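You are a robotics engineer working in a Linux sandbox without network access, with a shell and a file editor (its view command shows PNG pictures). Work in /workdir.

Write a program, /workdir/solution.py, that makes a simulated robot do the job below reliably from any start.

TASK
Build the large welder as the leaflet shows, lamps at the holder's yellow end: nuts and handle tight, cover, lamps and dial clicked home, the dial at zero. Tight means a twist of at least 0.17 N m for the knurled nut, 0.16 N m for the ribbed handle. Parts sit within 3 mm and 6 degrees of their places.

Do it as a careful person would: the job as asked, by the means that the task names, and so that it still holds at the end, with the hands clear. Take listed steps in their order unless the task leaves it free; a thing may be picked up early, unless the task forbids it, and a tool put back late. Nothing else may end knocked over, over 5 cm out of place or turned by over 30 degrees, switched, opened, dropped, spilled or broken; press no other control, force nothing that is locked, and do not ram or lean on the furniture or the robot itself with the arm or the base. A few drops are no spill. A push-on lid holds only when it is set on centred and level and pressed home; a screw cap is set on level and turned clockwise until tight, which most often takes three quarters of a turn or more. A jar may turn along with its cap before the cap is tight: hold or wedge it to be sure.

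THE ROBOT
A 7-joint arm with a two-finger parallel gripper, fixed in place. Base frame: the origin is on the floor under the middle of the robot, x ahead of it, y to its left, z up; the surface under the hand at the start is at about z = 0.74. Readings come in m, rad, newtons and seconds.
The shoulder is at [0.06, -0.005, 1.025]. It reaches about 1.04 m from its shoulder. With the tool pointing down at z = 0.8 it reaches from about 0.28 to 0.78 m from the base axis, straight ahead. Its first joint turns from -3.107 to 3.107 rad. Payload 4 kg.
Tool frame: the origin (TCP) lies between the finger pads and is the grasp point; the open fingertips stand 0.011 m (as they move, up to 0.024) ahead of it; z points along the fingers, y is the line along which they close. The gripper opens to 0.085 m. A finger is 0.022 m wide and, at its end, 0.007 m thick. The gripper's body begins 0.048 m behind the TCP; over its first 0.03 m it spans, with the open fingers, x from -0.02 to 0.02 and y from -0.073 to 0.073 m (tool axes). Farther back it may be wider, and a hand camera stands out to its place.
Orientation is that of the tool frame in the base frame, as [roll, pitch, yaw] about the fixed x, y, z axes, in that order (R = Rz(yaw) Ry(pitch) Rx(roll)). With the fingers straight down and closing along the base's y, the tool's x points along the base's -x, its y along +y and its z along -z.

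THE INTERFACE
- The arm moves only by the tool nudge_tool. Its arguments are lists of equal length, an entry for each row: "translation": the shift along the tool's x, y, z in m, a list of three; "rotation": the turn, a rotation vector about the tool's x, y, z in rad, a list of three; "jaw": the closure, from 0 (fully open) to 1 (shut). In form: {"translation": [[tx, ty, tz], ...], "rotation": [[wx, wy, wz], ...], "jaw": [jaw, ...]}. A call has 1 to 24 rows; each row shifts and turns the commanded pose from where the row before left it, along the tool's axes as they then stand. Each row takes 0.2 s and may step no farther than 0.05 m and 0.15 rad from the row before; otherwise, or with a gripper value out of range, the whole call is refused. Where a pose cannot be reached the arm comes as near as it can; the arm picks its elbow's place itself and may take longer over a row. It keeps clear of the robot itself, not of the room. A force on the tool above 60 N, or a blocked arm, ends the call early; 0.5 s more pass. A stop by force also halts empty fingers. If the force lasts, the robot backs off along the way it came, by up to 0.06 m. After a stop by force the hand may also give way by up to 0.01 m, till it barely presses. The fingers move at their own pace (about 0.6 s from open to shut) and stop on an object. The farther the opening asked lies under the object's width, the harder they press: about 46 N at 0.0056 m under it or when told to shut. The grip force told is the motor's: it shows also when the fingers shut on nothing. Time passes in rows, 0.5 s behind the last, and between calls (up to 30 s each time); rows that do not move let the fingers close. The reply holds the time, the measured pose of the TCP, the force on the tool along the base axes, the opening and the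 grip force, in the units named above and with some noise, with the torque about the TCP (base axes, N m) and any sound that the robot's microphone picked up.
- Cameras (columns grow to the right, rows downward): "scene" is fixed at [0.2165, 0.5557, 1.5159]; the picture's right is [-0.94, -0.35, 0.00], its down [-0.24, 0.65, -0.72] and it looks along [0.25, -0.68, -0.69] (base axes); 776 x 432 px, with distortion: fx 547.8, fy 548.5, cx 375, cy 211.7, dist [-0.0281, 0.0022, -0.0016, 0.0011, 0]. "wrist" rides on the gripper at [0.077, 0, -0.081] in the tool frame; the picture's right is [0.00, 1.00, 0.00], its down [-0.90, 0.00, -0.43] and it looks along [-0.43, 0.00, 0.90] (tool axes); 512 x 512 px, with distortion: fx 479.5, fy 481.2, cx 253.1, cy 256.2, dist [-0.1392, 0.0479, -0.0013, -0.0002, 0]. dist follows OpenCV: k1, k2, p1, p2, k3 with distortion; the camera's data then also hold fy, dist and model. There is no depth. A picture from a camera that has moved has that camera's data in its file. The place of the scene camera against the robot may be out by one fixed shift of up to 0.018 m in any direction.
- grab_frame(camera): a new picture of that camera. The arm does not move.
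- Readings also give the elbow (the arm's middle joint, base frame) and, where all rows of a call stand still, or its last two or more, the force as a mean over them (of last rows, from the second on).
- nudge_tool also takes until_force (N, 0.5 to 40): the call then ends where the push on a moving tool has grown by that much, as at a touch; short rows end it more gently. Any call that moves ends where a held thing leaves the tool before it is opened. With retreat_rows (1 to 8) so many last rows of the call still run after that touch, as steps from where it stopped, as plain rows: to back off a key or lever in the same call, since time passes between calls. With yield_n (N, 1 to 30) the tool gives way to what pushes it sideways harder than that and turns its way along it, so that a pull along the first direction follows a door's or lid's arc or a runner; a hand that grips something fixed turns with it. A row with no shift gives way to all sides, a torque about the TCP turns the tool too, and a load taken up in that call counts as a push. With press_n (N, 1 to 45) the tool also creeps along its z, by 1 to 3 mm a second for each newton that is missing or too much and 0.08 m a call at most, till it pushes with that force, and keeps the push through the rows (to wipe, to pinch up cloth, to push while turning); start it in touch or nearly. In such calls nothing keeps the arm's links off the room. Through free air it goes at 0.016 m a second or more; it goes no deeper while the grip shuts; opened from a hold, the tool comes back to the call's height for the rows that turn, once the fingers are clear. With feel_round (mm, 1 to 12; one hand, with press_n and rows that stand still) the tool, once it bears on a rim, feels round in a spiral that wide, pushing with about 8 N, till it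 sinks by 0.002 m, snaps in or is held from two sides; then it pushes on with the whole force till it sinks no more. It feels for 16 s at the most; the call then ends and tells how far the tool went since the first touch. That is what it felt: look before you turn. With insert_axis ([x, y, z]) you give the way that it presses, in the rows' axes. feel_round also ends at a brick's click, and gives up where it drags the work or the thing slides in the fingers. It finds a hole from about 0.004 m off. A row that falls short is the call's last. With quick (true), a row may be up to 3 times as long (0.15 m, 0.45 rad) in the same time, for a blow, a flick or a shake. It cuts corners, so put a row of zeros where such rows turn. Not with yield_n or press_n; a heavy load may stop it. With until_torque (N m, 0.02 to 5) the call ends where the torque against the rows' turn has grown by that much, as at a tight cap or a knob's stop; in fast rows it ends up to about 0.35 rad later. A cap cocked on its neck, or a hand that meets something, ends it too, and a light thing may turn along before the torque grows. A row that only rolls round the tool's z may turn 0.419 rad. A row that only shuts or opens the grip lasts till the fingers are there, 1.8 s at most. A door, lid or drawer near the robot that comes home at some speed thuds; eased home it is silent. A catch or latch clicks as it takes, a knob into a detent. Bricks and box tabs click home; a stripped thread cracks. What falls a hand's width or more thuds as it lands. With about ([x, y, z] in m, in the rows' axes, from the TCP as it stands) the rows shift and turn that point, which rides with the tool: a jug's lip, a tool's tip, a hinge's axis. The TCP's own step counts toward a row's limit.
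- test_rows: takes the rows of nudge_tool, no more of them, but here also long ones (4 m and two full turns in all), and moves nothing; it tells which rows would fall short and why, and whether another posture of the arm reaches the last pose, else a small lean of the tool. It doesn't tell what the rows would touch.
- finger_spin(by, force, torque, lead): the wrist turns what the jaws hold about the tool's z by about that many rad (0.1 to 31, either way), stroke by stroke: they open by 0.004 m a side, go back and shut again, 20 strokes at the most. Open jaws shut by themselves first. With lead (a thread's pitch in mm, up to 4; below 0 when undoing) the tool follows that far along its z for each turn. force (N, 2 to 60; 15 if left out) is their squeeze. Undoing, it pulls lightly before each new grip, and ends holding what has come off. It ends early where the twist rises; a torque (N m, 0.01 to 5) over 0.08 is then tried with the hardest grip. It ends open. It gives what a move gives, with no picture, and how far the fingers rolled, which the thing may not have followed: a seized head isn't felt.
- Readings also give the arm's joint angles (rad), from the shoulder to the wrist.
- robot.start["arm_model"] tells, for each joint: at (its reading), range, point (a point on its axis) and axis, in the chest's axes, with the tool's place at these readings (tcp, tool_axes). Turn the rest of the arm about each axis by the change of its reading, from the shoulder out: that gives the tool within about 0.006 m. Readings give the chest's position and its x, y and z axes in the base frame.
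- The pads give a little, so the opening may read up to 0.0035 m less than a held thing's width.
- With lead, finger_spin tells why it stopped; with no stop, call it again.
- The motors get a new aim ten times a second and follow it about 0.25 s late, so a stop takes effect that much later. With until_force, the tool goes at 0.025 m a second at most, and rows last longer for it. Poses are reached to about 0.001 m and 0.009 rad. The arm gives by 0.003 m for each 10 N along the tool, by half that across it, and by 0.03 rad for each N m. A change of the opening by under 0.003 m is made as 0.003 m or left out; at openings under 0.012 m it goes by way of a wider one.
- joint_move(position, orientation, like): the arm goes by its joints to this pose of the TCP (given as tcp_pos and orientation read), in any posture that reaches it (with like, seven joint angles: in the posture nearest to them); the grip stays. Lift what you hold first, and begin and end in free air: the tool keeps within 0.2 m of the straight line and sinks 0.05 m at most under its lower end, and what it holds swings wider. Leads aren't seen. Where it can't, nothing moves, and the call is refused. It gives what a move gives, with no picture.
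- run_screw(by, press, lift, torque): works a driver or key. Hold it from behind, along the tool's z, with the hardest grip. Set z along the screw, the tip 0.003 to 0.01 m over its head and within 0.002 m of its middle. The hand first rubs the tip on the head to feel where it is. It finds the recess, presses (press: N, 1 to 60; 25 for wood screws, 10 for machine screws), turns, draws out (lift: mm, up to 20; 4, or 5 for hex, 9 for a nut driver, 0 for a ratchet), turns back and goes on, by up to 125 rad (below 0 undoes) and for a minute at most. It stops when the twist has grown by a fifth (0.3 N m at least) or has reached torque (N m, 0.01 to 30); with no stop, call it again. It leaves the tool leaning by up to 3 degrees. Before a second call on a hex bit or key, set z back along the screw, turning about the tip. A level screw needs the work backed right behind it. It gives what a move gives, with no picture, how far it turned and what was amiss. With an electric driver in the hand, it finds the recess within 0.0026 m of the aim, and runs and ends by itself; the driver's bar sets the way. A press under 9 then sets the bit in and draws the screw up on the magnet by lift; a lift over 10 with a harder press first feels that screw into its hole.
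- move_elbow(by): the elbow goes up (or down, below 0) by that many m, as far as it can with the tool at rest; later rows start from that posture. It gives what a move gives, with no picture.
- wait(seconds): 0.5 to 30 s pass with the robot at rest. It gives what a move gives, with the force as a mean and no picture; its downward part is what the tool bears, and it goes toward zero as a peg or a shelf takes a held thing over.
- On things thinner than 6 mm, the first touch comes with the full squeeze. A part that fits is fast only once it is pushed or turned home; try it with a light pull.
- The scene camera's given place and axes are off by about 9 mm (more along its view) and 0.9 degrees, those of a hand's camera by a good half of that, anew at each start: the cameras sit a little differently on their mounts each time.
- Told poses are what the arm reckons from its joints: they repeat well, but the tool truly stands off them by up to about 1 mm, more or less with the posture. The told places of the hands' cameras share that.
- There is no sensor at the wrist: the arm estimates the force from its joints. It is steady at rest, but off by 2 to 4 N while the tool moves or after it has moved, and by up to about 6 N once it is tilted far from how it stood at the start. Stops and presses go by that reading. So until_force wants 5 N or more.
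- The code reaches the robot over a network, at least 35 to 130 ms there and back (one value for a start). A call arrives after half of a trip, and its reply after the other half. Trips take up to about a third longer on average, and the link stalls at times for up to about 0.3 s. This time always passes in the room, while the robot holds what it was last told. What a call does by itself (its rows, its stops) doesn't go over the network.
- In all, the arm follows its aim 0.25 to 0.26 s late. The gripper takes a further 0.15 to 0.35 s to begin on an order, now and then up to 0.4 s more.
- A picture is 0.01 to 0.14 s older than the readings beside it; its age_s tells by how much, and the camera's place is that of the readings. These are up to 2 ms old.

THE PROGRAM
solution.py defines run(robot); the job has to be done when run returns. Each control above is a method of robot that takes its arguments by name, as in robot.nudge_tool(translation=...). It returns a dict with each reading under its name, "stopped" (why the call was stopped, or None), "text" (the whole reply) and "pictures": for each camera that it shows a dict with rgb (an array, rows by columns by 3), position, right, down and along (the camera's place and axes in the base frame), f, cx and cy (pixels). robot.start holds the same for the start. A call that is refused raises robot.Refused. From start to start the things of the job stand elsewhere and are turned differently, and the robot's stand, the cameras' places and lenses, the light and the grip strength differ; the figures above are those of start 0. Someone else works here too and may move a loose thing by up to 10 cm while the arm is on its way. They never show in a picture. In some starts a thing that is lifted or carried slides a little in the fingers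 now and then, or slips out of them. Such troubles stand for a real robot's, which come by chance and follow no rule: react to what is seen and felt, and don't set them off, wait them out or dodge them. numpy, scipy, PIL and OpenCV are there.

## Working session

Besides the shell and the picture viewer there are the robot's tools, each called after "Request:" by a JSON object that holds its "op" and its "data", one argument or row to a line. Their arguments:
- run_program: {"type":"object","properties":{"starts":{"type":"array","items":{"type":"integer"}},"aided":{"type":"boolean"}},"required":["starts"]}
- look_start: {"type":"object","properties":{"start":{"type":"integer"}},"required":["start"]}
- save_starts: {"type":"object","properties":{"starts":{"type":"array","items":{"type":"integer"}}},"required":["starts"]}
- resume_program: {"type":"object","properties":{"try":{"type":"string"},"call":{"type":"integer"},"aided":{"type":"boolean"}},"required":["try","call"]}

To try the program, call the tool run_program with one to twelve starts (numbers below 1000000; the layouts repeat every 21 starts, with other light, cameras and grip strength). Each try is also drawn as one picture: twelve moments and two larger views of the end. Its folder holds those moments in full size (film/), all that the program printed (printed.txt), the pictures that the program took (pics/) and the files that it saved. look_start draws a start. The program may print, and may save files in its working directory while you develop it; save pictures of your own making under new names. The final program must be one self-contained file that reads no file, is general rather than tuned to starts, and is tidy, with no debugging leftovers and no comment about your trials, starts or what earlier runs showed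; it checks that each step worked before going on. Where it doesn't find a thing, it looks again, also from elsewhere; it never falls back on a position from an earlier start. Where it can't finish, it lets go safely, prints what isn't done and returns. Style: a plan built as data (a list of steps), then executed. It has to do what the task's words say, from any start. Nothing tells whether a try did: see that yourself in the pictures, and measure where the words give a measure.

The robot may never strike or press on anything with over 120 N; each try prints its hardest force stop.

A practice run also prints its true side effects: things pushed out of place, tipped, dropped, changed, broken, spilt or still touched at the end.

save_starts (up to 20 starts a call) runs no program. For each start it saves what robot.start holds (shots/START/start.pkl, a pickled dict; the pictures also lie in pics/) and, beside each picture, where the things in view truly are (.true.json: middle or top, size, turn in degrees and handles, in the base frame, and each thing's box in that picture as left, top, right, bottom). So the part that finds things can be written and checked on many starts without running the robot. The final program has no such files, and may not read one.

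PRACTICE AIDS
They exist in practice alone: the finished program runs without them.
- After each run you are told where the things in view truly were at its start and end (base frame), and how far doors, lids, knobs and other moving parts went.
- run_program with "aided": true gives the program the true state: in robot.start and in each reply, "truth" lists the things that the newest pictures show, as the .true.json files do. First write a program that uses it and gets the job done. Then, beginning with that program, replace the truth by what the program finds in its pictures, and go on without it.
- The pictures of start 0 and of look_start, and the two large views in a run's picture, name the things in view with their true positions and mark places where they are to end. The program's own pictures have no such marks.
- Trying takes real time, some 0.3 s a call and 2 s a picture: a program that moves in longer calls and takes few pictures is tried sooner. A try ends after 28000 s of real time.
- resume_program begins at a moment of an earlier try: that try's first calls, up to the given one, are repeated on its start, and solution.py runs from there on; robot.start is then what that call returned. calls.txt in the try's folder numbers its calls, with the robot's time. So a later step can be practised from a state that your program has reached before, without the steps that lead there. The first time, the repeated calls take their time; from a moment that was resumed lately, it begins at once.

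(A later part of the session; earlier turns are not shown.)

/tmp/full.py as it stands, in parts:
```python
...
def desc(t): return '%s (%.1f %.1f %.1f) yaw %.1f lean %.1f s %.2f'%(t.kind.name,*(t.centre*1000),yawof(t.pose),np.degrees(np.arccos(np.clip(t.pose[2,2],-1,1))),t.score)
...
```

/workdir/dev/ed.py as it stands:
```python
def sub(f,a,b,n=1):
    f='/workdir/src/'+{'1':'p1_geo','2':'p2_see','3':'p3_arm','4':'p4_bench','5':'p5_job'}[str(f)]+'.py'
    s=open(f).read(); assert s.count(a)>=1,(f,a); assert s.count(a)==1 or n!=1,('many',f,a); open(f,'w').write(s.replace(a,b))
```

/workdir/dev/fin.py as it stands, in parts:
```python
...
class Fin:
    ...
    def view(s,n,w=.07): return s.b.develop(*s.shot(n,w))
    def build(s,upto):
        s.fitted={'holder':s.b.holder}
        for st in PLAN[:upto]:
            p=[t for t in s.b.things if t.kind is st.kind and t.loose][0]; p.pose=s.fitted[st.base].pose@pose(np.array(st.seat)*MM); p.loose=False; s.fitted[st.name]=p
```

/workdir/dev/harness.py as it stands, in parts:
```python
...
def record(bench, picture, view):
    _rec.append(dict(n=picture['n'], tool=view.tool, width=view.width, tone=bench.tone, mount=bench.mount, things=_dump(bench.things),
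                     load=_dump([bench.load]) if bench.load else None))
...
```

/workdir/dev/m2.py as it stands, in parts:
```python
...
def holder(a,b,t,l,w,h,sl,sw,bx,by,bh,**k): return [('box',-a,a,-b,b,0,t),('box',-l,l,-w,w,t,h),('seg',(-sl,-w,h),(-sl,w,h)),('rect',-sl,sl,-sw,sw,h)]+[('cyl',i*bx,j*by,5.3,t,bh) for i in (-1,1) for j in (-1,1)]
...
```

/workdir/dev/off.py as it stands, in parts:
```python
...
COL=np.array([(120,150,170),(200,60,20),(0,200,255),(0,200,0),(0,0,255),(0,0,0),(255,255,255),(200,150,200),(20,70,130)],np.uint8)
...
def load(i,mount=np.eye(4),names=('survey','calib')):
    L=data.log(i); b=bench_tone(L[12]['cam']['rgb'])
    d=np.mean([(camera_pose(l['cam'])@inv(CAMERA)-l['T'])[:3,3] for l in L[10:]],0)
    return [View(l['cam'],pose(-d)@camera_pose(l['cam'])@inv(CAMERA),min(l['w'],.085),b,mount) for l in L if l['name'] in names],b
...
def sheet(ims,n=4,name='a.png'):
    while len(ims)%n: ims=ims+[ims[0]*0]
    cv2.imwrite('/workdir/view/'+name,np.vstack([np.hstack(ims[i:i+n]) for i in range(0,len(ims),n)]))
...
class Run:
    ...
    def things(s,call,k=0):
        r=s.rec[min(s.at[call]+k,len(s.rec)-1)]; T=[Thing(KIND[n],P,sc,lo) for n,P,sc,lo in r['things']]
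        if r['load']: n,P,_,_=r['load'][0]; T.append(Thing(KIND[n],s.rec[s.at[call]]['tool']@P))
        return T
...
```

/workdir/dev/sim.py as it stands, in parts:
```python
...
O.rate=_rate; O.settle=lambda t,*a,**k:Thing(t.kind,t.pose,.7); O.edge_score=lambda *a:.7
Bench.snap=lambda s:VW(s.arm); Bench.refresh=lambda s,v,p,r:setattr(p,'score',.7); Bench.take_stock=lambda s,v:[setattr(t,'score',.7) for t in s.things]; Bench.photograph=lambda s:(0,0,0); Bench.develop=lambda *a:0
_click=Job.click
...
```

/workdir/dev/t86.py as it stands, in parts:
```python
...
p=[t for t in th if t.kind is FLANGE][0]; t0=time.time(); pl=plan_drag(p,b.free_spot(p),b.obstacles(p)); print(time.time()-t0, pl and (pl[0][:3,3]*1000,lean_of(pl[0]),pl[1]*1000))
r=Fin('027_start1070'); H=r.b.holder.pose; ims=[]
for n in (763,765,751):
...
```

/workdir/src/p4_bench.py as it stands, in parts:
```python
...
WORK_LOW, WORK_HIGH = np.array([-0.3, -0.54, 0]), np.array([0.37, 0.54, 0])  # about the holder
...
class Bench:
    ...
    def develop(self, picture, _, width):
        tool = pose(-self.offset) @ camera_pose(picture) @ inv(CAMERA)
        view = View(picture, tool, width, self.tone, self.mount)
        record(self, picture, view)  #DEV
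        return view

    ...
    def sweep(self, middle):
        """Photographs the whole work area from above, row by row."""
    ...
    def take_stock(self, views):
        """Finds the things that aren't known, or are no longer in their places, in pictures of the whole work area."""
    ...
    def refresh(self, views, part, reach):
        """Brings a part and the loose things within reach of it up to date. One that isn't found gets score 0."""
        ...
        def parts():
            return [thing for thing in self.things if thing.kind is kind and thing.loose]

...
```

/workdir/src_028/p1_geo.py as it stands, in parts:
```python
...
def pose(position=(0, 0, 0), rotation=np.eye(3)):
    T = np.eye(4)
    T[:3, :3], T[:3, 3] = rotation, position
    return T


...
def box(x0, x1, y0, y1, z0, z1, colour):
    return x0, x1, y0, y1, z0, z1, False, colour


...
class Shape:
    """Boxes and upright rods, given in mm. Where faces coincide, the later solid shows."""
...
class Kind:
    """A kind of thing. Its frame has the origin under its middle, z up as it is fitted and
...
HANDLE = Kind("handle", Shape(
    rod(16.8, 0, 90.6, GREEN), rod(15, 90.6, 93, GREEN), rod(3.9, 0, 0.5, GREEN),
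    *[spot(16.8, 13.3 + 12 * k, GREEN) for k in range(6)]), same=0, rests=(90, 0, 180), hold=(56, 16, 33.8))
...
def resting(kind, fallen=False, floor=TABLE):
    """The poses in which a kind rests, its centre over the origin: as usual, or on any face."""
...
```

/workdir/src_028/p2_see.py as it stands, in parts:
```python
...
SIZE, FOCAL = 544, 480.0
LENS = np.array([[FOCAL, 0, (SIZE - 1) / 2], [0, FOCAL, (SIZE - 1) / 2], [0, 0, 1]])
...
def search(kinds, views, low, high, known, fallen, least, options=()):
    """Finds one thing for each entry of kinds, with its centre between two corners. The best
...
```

View /workdir/view/a.png

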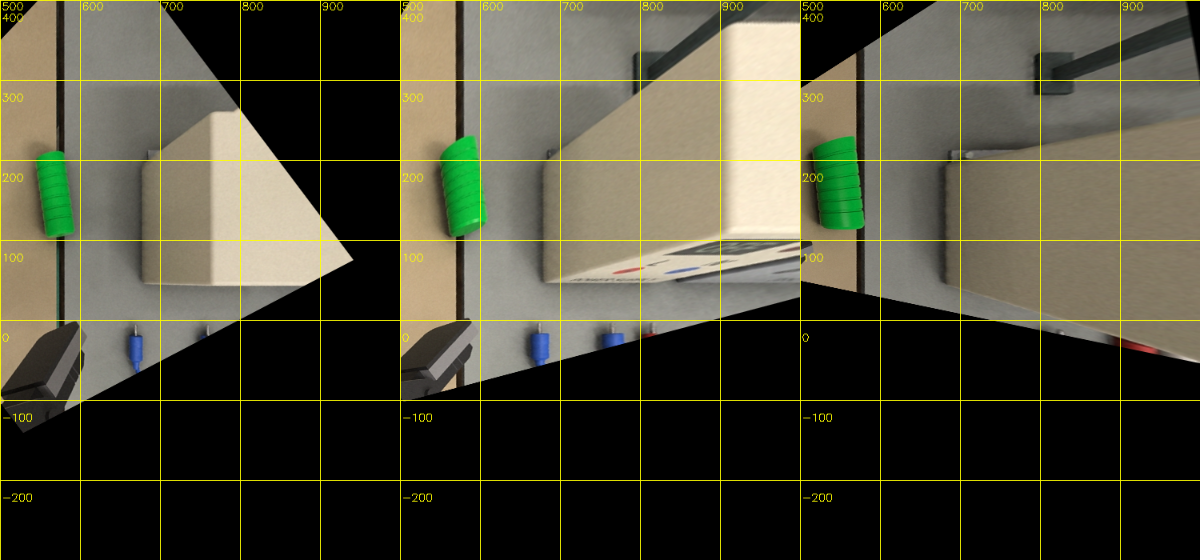

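```bash
cd /workdir/dev; export OMP_NUM_THREADS=1 OPENBLAS_NUM_THREADS=1
python3 - <<'E'
from ed import sub
sub(4,'''WORK_LOW, WORK_HIGH = np.array([-0.3, -0.54, 0]), np.array([0.37, 0.54, 0])  # about the holder
''','''# About the holder: where the parts lie, where one may roll to, and where a grey table adjoins the bench.
WORK_AREA = np.array([[-0.3, -0.54, 0], [0.37, 0.54, 0]])
WHOLE_TOP = np.array([[-0.36, -0.76, 0], [0.44, 0.7, 0]])
BENCH_END = np.array([0, -0.565, 0])
''')
sub(4,'''             Kind("next door", Shape(box(630, 900, -100, 300, 0, 120, BENCH))))''','''             Kind("next door", Shape(box(668, 900, 30, 330, 0, 120, BENCH), box(662, 900, -300, 30, 0, 9, BENCH))))''')
sub(4,'''        self.mount, self.offset, self.tone = np.eye(4), np.zeros(3), None''','''        self.mount, self.offset, self.tone, self.holder = np.eye(4), np.zeros(3), None, None''')
sub(4,'''        record(self, picture, view)  #DEV
''','''        if self.holder:
            view.disregard_grey(self.holder.pose[:3, 3] + BENCH_END, self.holder.pose[:3, 1])
        record(self, picture, view)  #DEV
''')
sub(2,'''    def explain(self, thing):''','''    def disregard_grey(self, point, way):
        """Counts what is colourless as bare bench, where it shows to the right of a line on the bench."""
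        across = np.cross(way, point - self.eye) @ self.pose[:3, :3]
        rows, columns = (np.ogrid[:SIZE, :SIZE] - LENS[1::-1, 2].astype(object)) 
        beyond = across[0] * columns + across[1] * rows + across[2] * FOCAL < 0
        self.labels[beyond & np.isin(self.labels, (GREY, WHITE, BLACK))] = BENCH

    def explain(self, thing):'''.replace('''        rows, columns = (np.ogrid[:SIZE, :SIZE] - LENS[1::-1, 2].astype(object)) 
        beyond = across[0] * columns + across[1] * rows + across[2] * FOCAL < 0
''','''        offsets = np.arange(SIZE) - LENS[0, 2]
        beyond = across[0] * offsets + across[1] * offsets[:, None] + across[2] * FOCAL < 0
'''))
sub(4,'''    def sweep(self, middle):
        """Photographs the whole work area from above, row by row."""
        shots = []
        for row, x in enumerate((0.24, 0.03, -0.18)):
            for y in np.linspace(-0.47, 0.47, 6)[::(-1) ** row]:''','''    def sweep(self, middle, area=WORK_AREA):
        """Photographs an area from above, row by row."""
        shots, low, high = [], *area + [[0.12, 0.07, 0], [-0.13, -0.07, 0]]
        for row, x in enumerate(np.linspace(high[0], low[0], 3)):
            for y in np.linspace(low[1], high[1], 2 + int((high - low)[1] / 0.2))[::(-1) ** row]:''')
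sub(4,'''    def take_stock(self, views):
        """Finds the things that aren't known, or are no longer in their places, in pictures of the whole work area."""''','''    def take_stock(self, views, area=WORK_AREA):
        """Finds the things that aren't known, or are no longer in their places, in pictures of an area."""''')
sub(4,'''        area = self.holder.centre + WORK_LOW, self.holder.centre + WORK_HIGH
''','')
sub(4,'''search(wanted, views, *area, self.things''','''search(wanted, views, *self.holder.centre + area, self.things''')
sub(4,'''        if not parts() or any(thing.loose and not thing.score for thing in self.things):
            self.take_stock([self.develop(*shot) for shot in self.sweep(self.holder.centre)])
''','''        for area in (WORK_AREA, WHOLE_TOP):
            if not parts() or any(thing.loose and not thing.score for thing in self.things):
                self.take_stock([self.develop(*shot) for shot in self.sweep(self.holder.centre, area)], area)
''')
sub(4,'''While any is missing, the whole bench is searched first."""''','''While any is missing, the bench is searched first, wider and wider."""''')
sub(5,'''        for _ in range(18):
            try:''','''        for _ in range(24):
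            try:''')
sub(5,'''troubles.count(troubles[-1]) > 3:''','''troubles.count(troubles[-1]) > 4:''')
E
grep -n "WORK_LOW\|WORK_HIGH" ../src/*.py; sed -i 's/Bench.take_stock=lambda s,v:/Bench.take_stock=lambda s,v,a=0:/' sim.py
cat > t87.py <<'E'
from fin import *
r=Fin('027_start1070'); b=r.b; print(b.holder.pose[:3,1]); r.build(18); p=[t for t in b.things if t.kind is HANDLE][0]
v=r.view(765); sheet([COL[np.minimum(v.labels,8)],COL[np.minimum(r.view(693).labels,8)]],2)
p.pose=pose((.7,-.79,0))@resting(HANDLE)[0]; p.score=0; b.refresh([r.view(763),r.view(765)],p,.14); print(desc(p)); b.refresh([r.view(759),r.view(761)],p,.06); print(desc(p))
# states for the two replays
def state(r,name,left,call):
    b=r.b; pickle.dump(dict(things=[(t.kind.name,t.pose,t.score,t.loose) for t in b.things],fitted={k:b.things.index(v) for k,v in r.fitted.items()},mount=b.mount,offset=b.offset,tone=b.tone,left=left,call=call,steps=1),open(name,'wb'))
E
python3 t87.py; python3 -c "
import json
print(json.load(open('/workdir/runs/028_start2117/pics/000_wrist.json'))['position'])"; cat mkstate.py | head -20; grep -n "def develop" -A8 ../src/p4_bench.py
```

```text
[ 1. -0. -0.]
  seen handle (700.9 -793.1 755.9) yaw 0.2 lean 90.0 s 0.30 [0.9 -3.3 -0.9 | 0 -0 4] [37.4  33.35]
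  SOUGHT handle (697.6 -804.1 756.5) yaw -172.5 lean 90.0 s 0.85
handle (697.6 -804.1 756.2) yaw -172.5 lean 90.0 s 0.85
  seen handle (696.3 -804.2 756.8) yaw -172.1 lean 90.0 s 0.74 [-1.3 0.2 0.6 | 0 0 7] [73.98 51.2 ]
handle (696.3 -804.2 756.2) yaw -172.1 lean 90.0 s 0.74
[0.2077, -0.36, 1.1428]
# mkstate.py RUN_START stateCall call [clicked] [steps=n]: a state with the things as recorded just after call
from off import *
r=Run(sys.argv[1].replace('_','_start')); S=pickle.load(open(r.d+'/state_%s.pkl'%sys.argv[2],'rb')); c=int(sys.argv[3])
if c!=S['call']:
    q=r.rec[r.at[c]+1]; old=S['things']; S['things']=q['things']; S['aim']=r.rec[r.at[c]]['tool']; S['call']=c
    S['fitted']={k:min([j for j,t in enumerate(q['things']) if t[0]==old[i][0]],key=lambda j:norm(q['things'][j][1]-old[i][1])) for k,i in S['fitted'].items()}
for a in sys.argv[4:]: S[a.split('=')[0]]=int((a+'=1').split('=')[1])
pickle.dump(S,open('/workdir/dev/state.pkl','wb')); open('/workdir/dev/resume.txt','w').write('/workdir/dev/state.pkl')
80:    def develop(self, picture, _, width):
81-        tool = pose(-self.offset) @ camera_pose(picture) @ inv(CAMERA)
82-        view = View(picture, tool, width, self.tone, self.mount)
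83-        if self.holder:
84-            view.disregard_grey(self.holder.pose[:3, 3] + BENCH_END, self.holder.pose[:3, 1])
85-        record(self, picture, view)  #DEV
86-        return view
87-
88-    def snap(self):
```

View /workdir/view/a.png

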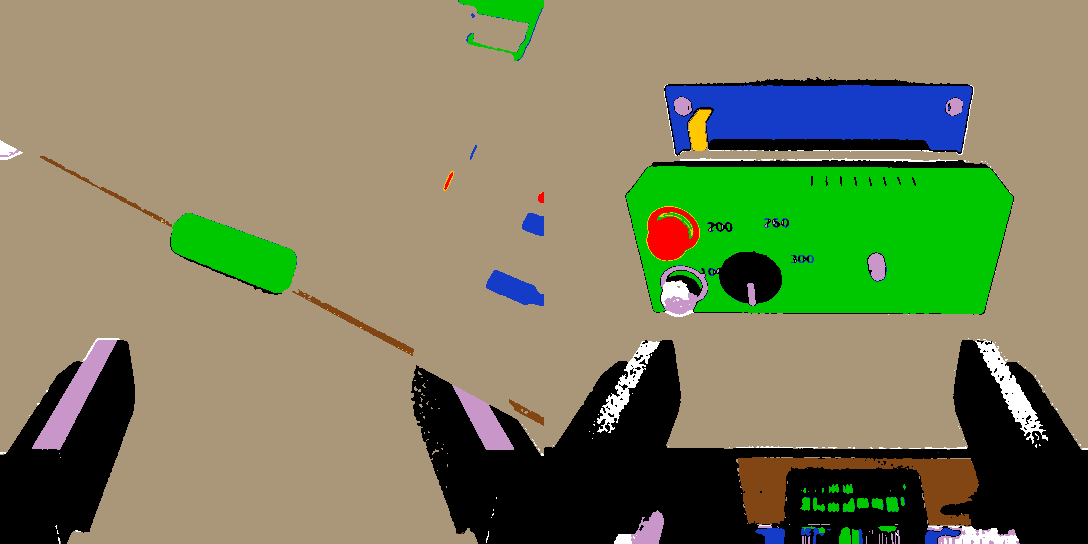

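```bash
cd /workdir && ls && wc -l src/*.py && ls dev | head -150 && cat build.py
```

```text
build.py
dev
pics
runs
shots
solution.py
solution_027.py
solution_028.py
src
src_015
src_018
src_021
src_022
src_026
src_027
src_028
start0
view
   361 src/p1_geo.py
   455 src/p2_see.py
   446 src/p3_arm.py
   276 src/p4_bench.py
   544 src/p5_job.py
  2082 total
D004.npy
D006.npy
allsurvey.sh
at.py
ba.py
c1054.pkl
cal_027_start1070.pkl
cal_028_start2100.pkl
cal_028_start2117.pkl
calib0.py
chk.py
cmp.py
data.py
dims.py
draw.py
e1.py
e10.py
e11.py
e12.py
e2.py
e3.py
e4.py
e5.py
e6.py
e9.py
ed.py
f1.txt
f2.txt
fin.py
found0.pkl
found1.pkl
found10.pkl
found11.pkl
found12.pkl
found13.pkl
found14.pkl
found15.pkl
found16.pkl
found17.pkl
found18.pkl
found19.pkl
found2.pkl
found3.pkl
found4.pkl
found5.pkl
found6.pkl
found7.pkl
found8.pkl
found9.pkl
harness.py
harness_clean.py
lib0.py
lib1.py
lint.py
m1.py
m2.py
m3.py
meas.py
mkstate.py
mounts.pkl
mounts2.pkl
o1.txt
o2.txt
off.py
old_study.txt
rel.py
s.py
s1.txt
s2.txt
s2117.pkl
sheet2.py
sim.py
slips.py
stat_016_1.pkl
stat_016_14.pkl
state.pkl
t1.py
t10.py
t11.py
t12.py
t2.py
t20.py
t21.py
t22.py
t23.py
t24.py
t25.py
t26.py
t27.py
t28.py
t3.py
t30.py
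t31.py
t32.py
t33.py
t34.py
t35.py
t36.py
t37.py
t38.py
t39.py
t4.py
t40.py
t41.py
t42.py
t43.py
t44.py
t45.py
t46.py
t47.py
t48.py
t49.py
t5.py
t50.py
t51.py
t52.py
t53.py
t54.py
t55.py
t56.py
t57.py
t58.py
t59.py
t6.py
t60.py
t61.py
t7.py
t70.py
t71.py
t72.py
t73.py
t74.py
t75.py
t76.py
t77.py
t78.py
t79.py
t8.py
t80.out
t80.py
t81.py
t82.out
t82.py
t83.out
t83.py
t84.out
t84.py
t85.out
t85.py
t86.py
import sys,glob
src=''.join(open(f).read() for f in sorted(glob.glob('/workdir/src/p*.py')))
if 'final' in sys.argv:
    src=''.join(l for l in src.splitlines(True) if '#DEV' not in l)
else:
    src+='\n\n'+open('/workdir/dev/draw.py').read()+open('/workdir/dev/harness.py').read()
compile(src,'solution.py','exec')
open('/workdir/solution.py','w').write(src); print(len(src.splitlines()),'lines')
```

```bash
cd /workdir && cat src/p5_job.py
```

```text
# ---------------------------------------------------------------- the job

@dataclass
class Step:
    """A part goes to its seat, given in mm in the frame of a thing fitted before it (but centred
    on axis, if that names one), and is guided over the last stroke mm. One that is then clicked
    home, or screwed to a twist in N m with the hand sinking by lead mm a turn, first stands about
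    proud mm above its seat."""
    name: str
    kind: Kind
    base: str
    seat: tuple
    stroke: float
    proud: float = 0.0
    click: bool = False
    twist: float = 0.0
    lead: float = 0.0
    axis: str = ""


PLAN = [
    Step("plate", PLATE, "holder", (0, 0, 8), 28),
    Step("probe", PROBE, "plate", (0, 0, 38), 32),
    Step("first heater", HEATER, "plate", (-27, 0, 22), 48),
    Step("second heater", HEATER, "plate", (27, 0, 22), 48),
    Step("first ceramic spacer", CERAMIC, "plate", (-STUD, 0, 70), 60),
    Step("second ceramic spacer", CERAMIC, "plate", (STUD, 0, 70), 60),
    Step("heat shield", SHIELD, "plate", (0, 0, 81), 36),
    Step("first short spacer", SPACER, "plate", (-STUD, 0, 96), 34),
    Step("second short spacer", SPACER, "plate", (STUD, 0, 96), 34),
    Step("flange", FLANGE, "plate", (0, 0, 110), 20),
    Step("first nut", NUT, "plate", (-STUD, 0, 118), 12, proud=6, twist=0.17, lead=0.15),
    Step("second nut", NUT, "plate", (STUD, 0, 118), 12, proud=6, twist=0.17, lead=0.15),
    Step("thermostat", THERMOSTAT, "flange", (-26.9, 0, 8.5), 4),
    Step("cooler", COOLER, "flange", (17, 0, 8.5), 4),
    Step("cover", COVER, "flange", (0, 0, 8), 38, proud=1.5, click=True),
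    Step("dial", DIAL, "cover", (-26.9, 0, 28), 11, proud=1.5, click=True, axis="thermostat"),
    Step("white lamp", WHITE_LAMP, "cover", (-59, -14, 18.9), 9.1, proud=1.5, click=True),
    Step("red lamp", RED_LAMP, "cover", (-59, 14, 18.9), 9.1, proud=1.5, click=True),
    Step("handle", HANDLE, "cover", (24, 0, 28), 12, proud=6, twist=0.16, lead=1.5),
]
BASES = {name for step in PLAN for name in (step.base, step.axis)}
LATE_AND_SMALL = NUT, THERMOSTAT, COOLER, DIAL, WHITE_LAMP, RED_LAMP
TWIST_MARGIN, STROKE = 1.45, 2.6


class Hand:
    """Takes things, carries them and puts them down."""

    def __init__(self, arm, bench):
        self.arm, self.bench, self.cleared = arm, bench, []
        self.grip, self.skew = None, np.eye(4)

    def plan(self, part, source, goals, stroke=0.03, most_lean=60):
        """A way to carry the part from source to one of the goals; None if there is none or something lies on it."""
        others, lifted = self.bench.obstacles(part), Thing(part.kind, raised(source, 0.008))
        if any(other.loose and gap(lifted, other, 0.001) < -0.003 for other in others):
            return None
        return plan_carry(Thing(part.kind, source), goals, others, self.arm.aim, stroke, most_lean)

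    def plan_askew(self, part, source, goals):
        """The same for a long part, with the pads set askew to it, so that it swings into line as they close."""
        pivot = place(source, part.kind.hold[0] * MM * Z)
        for angle in (0.3, -0.3, 0.55, -0.55):
            plan = self.plan(part, twisted(source, np.r_[0, 0, 0, angle * Z], pivot), goals)
            if plan:
                tool, grip, _ = plan
                grip.opening = min(OPEN, grip.opening + 0.07 * abs(angle))
                if clearance(hand_at(tool, grip.opening), self.bench.obstacles(), 0.002) > 0.001:
                    return plan
        return None

    def grasp(self, part, tool, grip):
        """Checks once more that the part is there, and grips it."""
        arm, bench = self.arm, self.bench
        arm.opening = grip.opening
        bench.go(backed(tool, 0.045))
        view, others = bench.snap(), bench.around(part)
        seen = rate(fit(part, [view], None, others), [view], others)
        log("  last %.2f e%.2f" % (seen.score / part.score, edge_score(seen, [view], others)), off(seen.pose, part.pose), "lean %.0f" % lean_of(tool))  #DEV
        there = seen.score > 0.6 * part.score or edge_score(seen, [view], others) > 0.5
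        if not there or apart(seen.pose, part.pose)[0] > 0.004:
            raise Trouble(f"the {part.kind.name} has moved")
        tool = between(part.pose, seen.pose, 0.6) @ inv(part.pose) @ tool
        arm.move(backed(tool, 0.025), 0.01)
        if not any(arm.move(tool, 0.004, rest=1, until_force=9) for _ in range(2)):
            arm.move(backed(tool, 0.045))
            raise Trouble(f"something is in the way of the {part.kind.name}")
        self.grip = grip
        arm.set_jaws(0)
        log("  gripped %.1f/%.1f %.0fN" % (arm.width * 1000, grip.width * 1000, arm.reading["gripper_force"]), off(arm.tool, tool))  #DEV
        if grip.rough and arm.width > 0.006:
            grip.width = arm.width
        if not -0.004 < arm.width - grip.width < 0.003:
            self.let_go()
            raise Trouble(f"the {part.kind.name} isn't gripped as planned")
        bench.things.remove(part)
        bench.load = Thing(part.kind, pose((inv(arm.tool) @ tool)[:3, 3] * (1, 0, 1)) @ inv(grip.tool))
        self.learn_load(bench.snap())

    def lift(self):
        above = raised(self.arm.aim, 0.03)
        if not self.arm.move(above, 0.006):
            self.expect_load()
            if not self.arm.move(above, 0.006):
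                raise Trouble(f"the {self.bench.load.kind.name} doesn't come up")

    def in_hand(self, view):
        """The held part as it should look, and the fingers that hide some of it."""
        load = self.bench.load
        return Thing(load.kind, view.tool @ self.skew @ load.pose), [Thing(jaws(round(view.width, 3), BULK), view.tool)]

    def learn_load(self, view):
        """Measures the part just gripped. One picture tells its distance poorly, so by how
        much it seems nearer or farther than it is, is kept apart as skew."""
        load, tool, self.skew = self.bench.load, view.tool, np.eye(4)
        held, fingers = self.in_hand(view)
        ways = np.zeros((3, 6))
        ways[0, :3], ways[1, :3] = 0.0003 * tool[:3, 0], 0.0001 * tool[:3, 1]
        ways[2, 3:] = 0.1 * held.pose[:3, 2] * (load.kind is DIAL)
        placed = fit(held, [view], ways, fingers)
        seen = fit(placed, [view], 0.015 * np.r_[placed.centre - view.eye, 0, 0, 0][None], fingers)
        load.pose, load.score = inv(tool) @ placed.pose, edge_score(seen, [view], fingers)
        self.skew = inv(tool) @ seen.pose @ inv(load.pose)
        log("  hand", off(load.pose, inv(tool) @ held.pose), "skew", self.skew[:3, 3] * 1000, "e %.2f" % load.score)  #DEV

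    def study_load(self, view):
        """Measures how far the part has slid between the fingers; that is mostly up or down."""
        load, tool = self.bench.load, view.tool
        held, fingers = self.in_hand(view)
        ways = np.zeros((4, 6))
        ways[0, :3], ways[1, :3], ways[2, :3], ways[3, 3:] = tool[:3, 0], tool[:3, 1], Z, tool[:3, 1]
        seen = fit(held, [view], ways[:3] * [[0.00008], [0.0001], [0.0008]], fingers)
        score = edge_score(seen, [view], fingers)
        log("  hand", off(inv(tool) @ seen.pose, inv(tool) @ held.pose).split("|")[0], "e %.2f" % score)  #DEV
        if not self.grip.rough and (score < 0.85 * load.score or norm(seen.centre - held.centre) > 0.0012):
            guesses = [Thing(load.kind, twisted(held.pose, np.array([x, 0, z, pitch]) @ ways, tool[:3, 3]))
                       for x, z, pitch in grid((0, -0.003, 0.003), (0, -0.004), (0, -0.12, 0.12))]
            options = [fit(guess, [view], ways * [[0.001], [0.0001], [0.003], [0.08]], fingers) for guess in guesses]
            best = max(options, key=lambda option: edge_score(option, [view], fingers) - 8 * norm(option.centre - held.centre))
            log("  SLID?", off(inv(tool) @ best.pose, inv(tool) @ held.pose), "e %.2f was %.2f" % (edge_score(best, [view], fingers), load.score))  #DEV
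            if edge_score(best, [view], fingers) > score + 0.04:
                seen, score = best, edge_score(best, [view], fingers)
        load.pose, load.score = inv(tool @ self.skew) @ seen.pose, score

    def aim_for(self, goal):
        """The tool's pose that brings the held part to the goal."""
        load = self.bench.load
        if load.kind.same == 0:
            goal = goal @ turn(heading((inv(goal) @ self.arm.aim @ load.pose)[:, 0]) * Z)
        return goal @ inv(load.pose)

    def lower(self, target, beyond):
        """Goes down to beyond the target or till something bears; gives the height left."""
        arm, short = self.arm, np.inf
        for _ in range(3):
            before = short
            through = arm.move(raised(target, -beyond), 0.002, rest=1, until_force=8)
            self.expect_load()
            short = arm.tool[2, 3] - target[2, 3]
            if through or short < 0.0015 or short > before - 0.001:
                break
        log("  down %.1f" % (short * 1000), off(arm.tool, target), arm.force)  #DEV
        return short

    def holds(self):
        return self.arm.width > self.grip.width - 0.005 and "left the tool" not in self.arm.stopped

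    def expect_load(self):
        if not self.holds():
            raise Trouble(f"the {self.bench.load.kind.name} slipped out of the fingers")

    def let_go(self):
        """Opens the fingers and draws them back; a held part stays where it is."""
        arm, bench = self.arm, self.bench
        if bench.load:
            bench.unload(arm.tool @ bench.load.pose, SURE_SCORE)
        arm.set_jaws(self.grip.opening)
        arm.move(backed(arm.aim, 0.045), 0.008, rest=1)
        arm.come_to_rest()
        return bench.latest

    def set_down(self, goal):
        bench = self.bench
        bench.go(raised(goal, 0.02) @ inv(bench.load.pose))
        self.study_load(bench.snap())
        target = self.aim_for(goal)
        self.arm.move(raised(target, 0.007), 0.005)
        self.lower(target, 0.0015)
        bench.ground(self.let_go())

    def stage(self, part, will_do, askew=False):
        """Moves a part to a free place, in a pose that will do or in one that leads there."""
        kind, spot = part.kind, pose(self.bench.free_spot(part))
        rests = [T @ rest for rest in resting(kind, part.fallen) if rest[2, 2] > -0.5 for T in spun(spot, 12)]
        rests = [rest for rest in rests if not part.lies_at(rest)]
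        for _ in range(3):
            suits = [bool(will_do(raised(rest, -0.0004))) for rest in rests]
            goals = [T for rest in itertools.compress(rests, suits) for T in spun(rest, 1 if kind.same else 2)]
            rests = [rest for rest, good in zip(rests, suits) if not good]
            if not goals:
                break
            plan = (self.plan_askew if askew else self.plan)(part, part.pose, goals)
            if plan:
                self.shift(part, *plan)
                return True
            will_do = partial(self.plan, part, goals=goals)
        return False

    def stage_roughly(self, part):
        """Moves a part to a free place as it lies, closing on it from whatever side has room."""
        body = lump(part)
        goals = spun(pose(self.bench.free_spot(part) + TABLE * Z), 12)
        plan = body.kind.hold[2] < 75 and plan_carry(body, goals, self.bench.obstacles(part), self.arm.aim)
        if plan:
            tool, grip, goal = plan
            rough = Grip(inv(part.pose) @ tool, grip.width, grip.opening, True)
            self.shift(part, tool, rough, goal @ grip.tool @ inv(rough.tool))
        return bool(plan)

    def rake(self, part):
        """Pushes a part on the bench a little way toward a free place."""
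        arm, bench = self.arm, self.bench
        spot = bench.free_spot(part)
        worthwhile = headroom([part]) < 0.004 and norm((spot - part.centre)[:2]) > 0.07
        plan = worthwhile and plan_rake(part, spot, bench.obstacles(part))
        if plan:
            start, shift = plan
            log("  RAKE", desc(part), shift * 1000, "lean %.0f" % lean_of(start))  #DEV
            arm.opening = 0
            bench.go(raised(start, 0.06))
            if arm.move(start, 0.005, rest=1, until_force=8):
                arm.move(pose(shift) @ start, 0.005, rest=2, until_force=15)
                part.pose = pose((arm.aim - start)[:3, 3] * (0.9, 0.9, 0)) @ part.pose
            arm.move(pose(0.06 * Z - 0.1 * shift) @ arm.aim, 0.01, rest=2)
            arm.come_to_rest()
        return bool(plan)

    def drag(self, part):
        """Draws a part a little way out of a tight place, with the fingertips pressed on its top."""
        arm, bench = self.arm, self.bench
        plan = plan_drag(part, bench.free_spot(part), bench.obstacles(part))
        if plan:
            start, shift = plan
            log("  DRAG", desc(part), shift * 1000, "lean %.0f" % lean_of(start))  #DEV
            arm.opening = 0
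            bench.go(raised(start, 0.04))
            arm.move(raised(start, 0.01))
            arm.move(raised(start, -0.004), 0.002, until_force=6)
            log("  touch", off(arm.tool, start), arm.force, arm.stopped[:40])  #DEV
            arm.push(12, rows=3)
            log("  pushed", off(arm.tool, start), arm.force, arm.stopped[:40])  #DEV
            arm.push(12, rows=12, shift=shift)
            log("  dragged", off(arm.tool, start), arm.force, arm.stopped[:40])  #DEV
            part.pose = pose((arm.aim - start)[:3, 3] * (0.8, 0.8, 0)) @ part.pose
            arm.move(raised(arm.aim, 0.05), 0.008, rest=2)
            arm.come_to_rest()
        return bool(plan)

    def shift(self, part, tool, grip, goal):
        log("  STAGE", desc(Thing(part.kind, goal)), "ROUGH" * grip.rough)  #DEV
        self.grasp(part, tool, grip)
        self.lift()
        self.set_down(goal)

    def free_up(self, part, will_do):
        """Does something about a part that can't be fitted from where it is."""
        bench = self.bench
        if self.stage(part, will_do):
            return
        for other in sorted(beside(part, bench.things, 0.04), key=lambda other: gap(part, other, 0.05)):
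            movable = other.loose and other not in self.cleared
            if movable and bench.locate(other, heading(other.centre - SHOULDER)) and self.stage(other, np.any):
                self.cleared.append(bench.latest)
                return
        far_out = part.shape.radius > 0.04 and norm((part.centre - SHOULDER)[:2]) > 0.7
        if not (far_out and self.stage(part, will_do, askew=True) or self.stage_roughly(part) or self.rake(part) or self.drag(part)):
            raise Trouble(f"the {part.kind.name} can't be gripped where it is")

    def put_aside(self):
        """Sets the held part down at a free place, turning it as little as may be."""
        load = self.bench.load
        held = Thing(load.kind, self.arm.aim @ load.pose)
        spot = pose(self.bench.free_spot(held))
        rests = [T @ S for rest in resting(load.kind, True) for S in spun(rest, 1 if load.kind.same else 24)
                 for T in spun(spot, 12)]
        for rest in sorted(rests, key=lambda rest: apart(rest, held.pose)[1] + 2 * Thing(load.kind, rest).fallen):
            tool = rest @ inv(load.pose)
            if joints_for(tool) is not None and headroom(hand_at(tool, self.grip.width)) > 0:
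                return self.set_down(rest)
        raise Trouble(f"the {load.kind.name} can't be set down")

    def recover(self, seat):
        """Gets back to an empty hand, clear of the work, and looks for a part that has slipped out of it."""
        arm, bench = self.arm, self.bench
        lost = bench.load and not self.holds() and Thing(bench.load.kind, arm.tool @ bench.load.pose)
        if lost:
            below = pose(lost.centre * (1, 1, 0)) @ resting(lost.kind)[0]
            bench.unload(seat if norm((lost.pose - seat)[:2, 3]) < 0.006 else below, 0)
            arm.opening = self.grip.opening
        arm.move(within_reach(raised(arm.aim, np.clip(TABLE + 0.32 - arm.aim[2, 3], 0, 0.06))), 0.008, rest=2)
        arm.come_to_rest()
        if lost:
            arm.call("wait", seconds=2)
            bench.locate(bench.latest, heading(lost.centre - SHOULDER))
        elif bench.load:
            self.put_aside()


class Job:
    """Carries out the steps of the plan."""

    def __init__(self, robot):
        self.arm = Arm(robot)
        self.bench = Bench(self.arm)
        self.hand = Hand(self.arm, self.bench)
        self.fitted = {}

    def prepare(self):
        self.arm.unwind()
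        self.bench.survey()
        self.fitted["holder"] = self.bench.holder
        self.persist(self.make_room, self.bench.holder.pose)

    def make_room(self):
        """Moves a part away from the holder's side, where the growing work would bar the hand
        from it; True when there is none left to move."""
        bench, self.arm.opening = self.bench, 0.07
        for part in bench.others():
            if part.kind in LATE_AND_SMALL and gap(part, bench.holder, 0.05) < 0.033:
                if bench.locate(part, heading(part.centre - SHOULDER)) and self.hand.stage(part, np.any):
                    return False
        return True

    def seat(self, step):
        seat = self.fitted[step.base].pose @ pose(np.array(step.seat) * MM)
        if step.axis:
            seat[:2, 3] = self.fitted[step.axis].pose[:2, 3]
        return seat

    def askew(self, step, at):
        """By what angle a part at this pose is turned from the right way round."""
        return wrap(heading((inv(self.seat(step)) @ at)[:, 0]) * step.kind.same) / max(1, step.kind.same)

    def sits(self, step, part, height):
        """Whether the part is on its seat, the right way round and no more than height above it."""
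        error = inv(self.seat(step)) @ part.pose
        return (norm(error[:2, 3]) < 0.0028 and abs(error[2, 3]) < height and error[2, 2] > 0.99
                and abs(self.askew(step, part.pose)) < (0.05 if part.kind is DIAL else 0.09))

    def plan(self, step, part, source):
        """A way to fit the part straight from source, or None. One that has fallen is stood up first."""
        if Thing(part.kind, source).fallen:
            return None
        goals = spun(raised(self.seat(step), step.proud * MM * bool(step.twist)), step.kind.same or 24)
        return self.hand.plan(part, source, goals, step.stroke * MM + 0.01, 0 if step.twist else 60)

    def insert(self, step, goal):
        """Lines the held part up over its seat and lowers it in; gives the height that is left."""
        arm, bench, hand = self.arm, self.bench, self.hand
        base, stroke = self.fitted[step.base], step.stroke * MM
        seat = inv(base.pose) @ raised(goal, (self.seat(step) - goal)[2, 3])
        enough = (step.proud + min(3, (step.stroke - step.proud) / 2)) * MM
        for _ in range(3):
            bench.go(raised(base.pose @ seat, stroke + 0.015) @ inv(bench.load.pose))
            for height in (0.007, 0.003):
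                view, others = bench.snap(), bench.around(base)
                hand.study_load(view)
                fits = [fit(base, [view], share * slide(base), others, blurs)
                        for share, blurs in ((0.01, (1.5, 1, 0.8)), (0.05, (5, 4, 3, 2, 1.5, 1, 0.8)))]
                seen = fits[int(edge_score(fits[1], [view], others) > edge_score(fits[0], [view], others) + 0.03)]
                log("  base", off(seen.pose @ seat, base.pose @ seat), "wide" * (seen is fits[1]), "arm", off(view.tool, arm.aim))  #DEV
                target = hand.aim_for(seen.pose @ seat)
                arm.move(raised(target, stroke + height), 0.004, rest=2)
                arm.come_to_rest()
            short = hand.lower(target, 0.002)
            if short > min(enough, stroke - 0.0035):
                bench.snap()  #DEV
                arm.push(10, feel_round=2)
                short = arm.tool[2, 3] - target[2, 3]
                log("  FELT", off(arm.tool, target), arm.force, arm.stopped[:50])  #DEV
            bench.snap()  #DEV
            hand.expect_load()
            if short < enough or arm.clicked:
                return short
            arm.move(raised(arm.aim, stroke + 0.01 - short), 0.004, rest=2)
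            arm.come_to_rest()
        raise Trouble(f"the {step.name} doesn't go in")

    def screw(self, step):
        """Spins the held part down its thread; True once it bears the twist from a fresh grip, too.
        The strokes keep to the middle of the wrist's range, since the tool strays near its end."""
        arm, spin = self.arm, self.arm.joints[6]
        start = arm.tool  #DEV
        wound, stroke = arm.tool @ turn((spin - STROKE / 2) * Z), np.clip(spin + STROKE / 2, 0.5, STROKE)
        wound[:2, 3] = self.seat(step)[:2, 3]
        for _ in range(21):
            arm.call("finger_spin", by=float(stroke), lead=step.lead, torque=TWIST_MARGIN * step.twist, force=20)
            tight, rolled = "torque asked" in arm.stopped, arm.reading["fingers rolled"]
            log("  spin", arm.reading["fingers rolled"], arm.reading["strokes"], arm.stopped[-25:], (arm.tool - start)[:3, 3] * 1000, np.round(arm.joints[[2, 6]], 2).tolist(), "%.1f" % (arm.width * 1000))  #DEV
            if tight and rolled < 0.5 or arm.stopped and not tight:
                return tight
            wound, stroke, arm.opening = raised(wound, -step.lead * MM * rolled / (2 * PI)), STROKE, arm.width
            arm.move(wound, 0.02, rest=2)
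        return False

    def set_pointer(self, step, part):
        """Grips the dial where it sits and turns it to zero."""
        arm, plan = self.arm, self.plan(step, part, part.pose)
        if plan is None:
            return part
        self.hand.grasp(part, *plan[:2])
        held = arm.aim @ self.bench.load.pose
        log("  TURN", self.askew(step, held))  #DEV
        arm.move(twisted(arm.aim, np.r_[0, 0, 0, -self.askew(step, held) * Z], held[:3, 3]), 0.003, rest=2, until_torque=0.4)
        log("  turned", arm.stopped, arm.reading["wrist_torque"], self.askew(step, arm.tool @ self.bench.load.pose))  #DEV
        return self.hand.let_go()

    def click(self, step, part):
        """Presses the part with the closed fingertips, harder and harder; True once it has clicked."""
        arm, bench = self.arm, self.bench
        seat = self.seat(step)
        top = place(seat, (0, 0, 0.028 if part.kind is COVER else part.shape.corners[-1, 2]))
        tool = pose(top) @ turn(heading(seat[:3, 1]) * Z) @ FLIP @ pose(-tip_ahead(0) * Z)
        arm.opening = 0
        bench.go(raised(tool, 0.014))
        arm.move(raised(tool, -0.001), 0.002, until_force=7)
        log("  touch %.1f" % ((arm.tool - tool)[2, 3] * 1000))  #DEV
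        for force in (15, 25, 35, 45):
            done = arm.clicked
            arm.push(force, rows=5)
            log("  press %d %.1f" % (force, (arm.tool - tool)[2, 3] * 1000), arm.force, arm.stopped)  #DEV
            if done:
                break
        if not arm.clicked:
            arm.move(raised(arm.aim, -0.003), 0.001)
        arm.move(raised(tool, 0.03), 0.008, rest=2)
        arm.come_to_rest()
        return arm.clicked

    def inspect(self, step, part):
        """Measures the work anew, from the bottom up, and the part on it; True if that is in its place."""
        bench, done = self.bench, [step for step in PLAN if step.name in self.fitted]
        self.arm.opening, part.pose = 0.07, self.seat(step)
        middle = bench.holder.centre * (1, 1, 0) + part.centre * Z
        views = bench.look(middle, heading(bench.holder.pose[:3, 1]), 0.19 + 0.5 * part.shape.corners[-1, 2])
        seats = [inv(self.fitted[earlier.base].pose) @ self.fitted[earlier.name].pose for earlier in done]
        for earlier, seat in zip(done, seats):
            thing = self.fitted[earlier.name]
            thing.pose = self.fitted[earlier.base].pose @ seat
            if earlier.name in BASES:
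                seen = fit(thing, views, 0.05 * slide(thing), bench.around(thing), blurs=(4, 3, 2, 1.5, 1, 0.8, 0.8))
                log("  rebase", earlier.name, off(seen.pose, thing.pose))  #DEV
                thing.pose = seen.pose
        part.pose, others = self.seat(step), bench.around(part)
        seen = settle(part, views, others, rise=0.004)
        log("  check", np.array([100 * seen.score, 100 * edge_score(seen, views, others)]), rel(seen.pose, self.seat(step)))  #DEV
        in_place = edge_score(seen, views, others) > 0.45 and self.sits(step, seen, 0.0027)
        part.pose = fit(part, views, None, others).pose if in_place else seen.pose
        return in_place

    def attempt(self, step):
        """One go at a step; False where it only got the part into a better place."""
        arm, bench, hand = self.arm, self.bench, self.hand
        if abs(arm.joints[2]) > 0.6:
            bench.go(within_reach(raised(arm.aim, max(0, 1.08 - arm.aim[2, 3]))))
            arm.swing(arm.aim)
        arm.opening = 0.07
        part = bench.choose(step.kind)
        plan = self.plan(step, part, part.pose)
        if not bench.locate(part, heading(plan[0][:3, 0] if plan else part.centre - SHOULDER)):
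            raise Trouble(f"the {part.kind.name} isn't to be found")
        seated, slid, firm = arm.clicked or self.sits(step, part, step.proud * MM + 0.002), False, True
        if step.twist or not seated:
            plan = self.plan(step, part, part.pose)
            if plan is None:
                hand.free_up(part, partial(self.plan, step, part))
                return False
            hand.grasp(part, *plan[:2])
            if not seated:
                hand.lift()
                slid = self.insert(step, plan[2]) < 0.7 * step.proud * MM and part.kind is NUT
            firm = not step.twist or not slid and self.screw(step)
            part = hand.let_go()
        elif part.kind is DIAL:
            part = self.set_pointer(step, part)
        if step.click or firm and arm.sound == "pop" and step.base == "cover":
            firm = self.click(step, part)
        if not self.inspect(step, part):
            raise Trouble(f"the {step.name} isn't in its place")
        if not firm:
            if part.kind is NUT and (slid or seated):
                part.turn_over()  # A nut that goes down without taking the thread is upside down.
            raise Trouble(f"the {step.name} isn't fast")
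        part.loose, self.fitted[step.name] = False, part
        return True

    def carry_out(self, step):
        self.arm.sound, self.hand.cleared = None, []
        self.persist(partial(self.attempt, step), self.seat(step))

    def persist(self, attempt, seat):
        """Repeats an attempt till it tells that it is done, getting over troubles on the way."""
        troubles = []
        for _ in range(24):
            try:
                if troubles:
                    self.hand.recover(seat)
                if attempt():
                    return
            except Trouble as trouble:
                log("  TROUBLE", trouble)  #DEV
                troubles.append(str(trouble))
                if troubles.count(troubles[-1]) > 4:
                    break
                print(f"Trying again: {trouble}.")
        raise Trouble(troubles[-1] if troubles else "no way to grip the part was found")

    def withdraw(self):
        """Sets down what is still in the hand and takes the hand up, clear of the work."""
        if self.bench.load and self.hand.holds():
            self.hand.put_aside()
        self.bench.load = None
        self.bench.go(tool_for([heading(self.arm.aim[:3, 3] - SHOULDER), 0.1, 0, 1.5, 0, PI - 1.6, 0]))


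def run(robot):
    job, left = Job(robot), list(PLAN)
    left = _todo or left  #DEV
    try:
        job.prepare()
        while left:
            mark(job, left)  #DEV
            job.carry_out(left[0])
            left.pop(0)
        mark(job, left)  #DEV
    except (Trouble, robot.Refused) as trouble:
        print(f"Stopped: {trouble}. Not done: {', '.join(step.name for step in left)}.")
    try:
        job.withdraw()
    except (Trouble, robot.Refused) as trouble:
        print(f"The hand stays where it is: {trouble}.")
```

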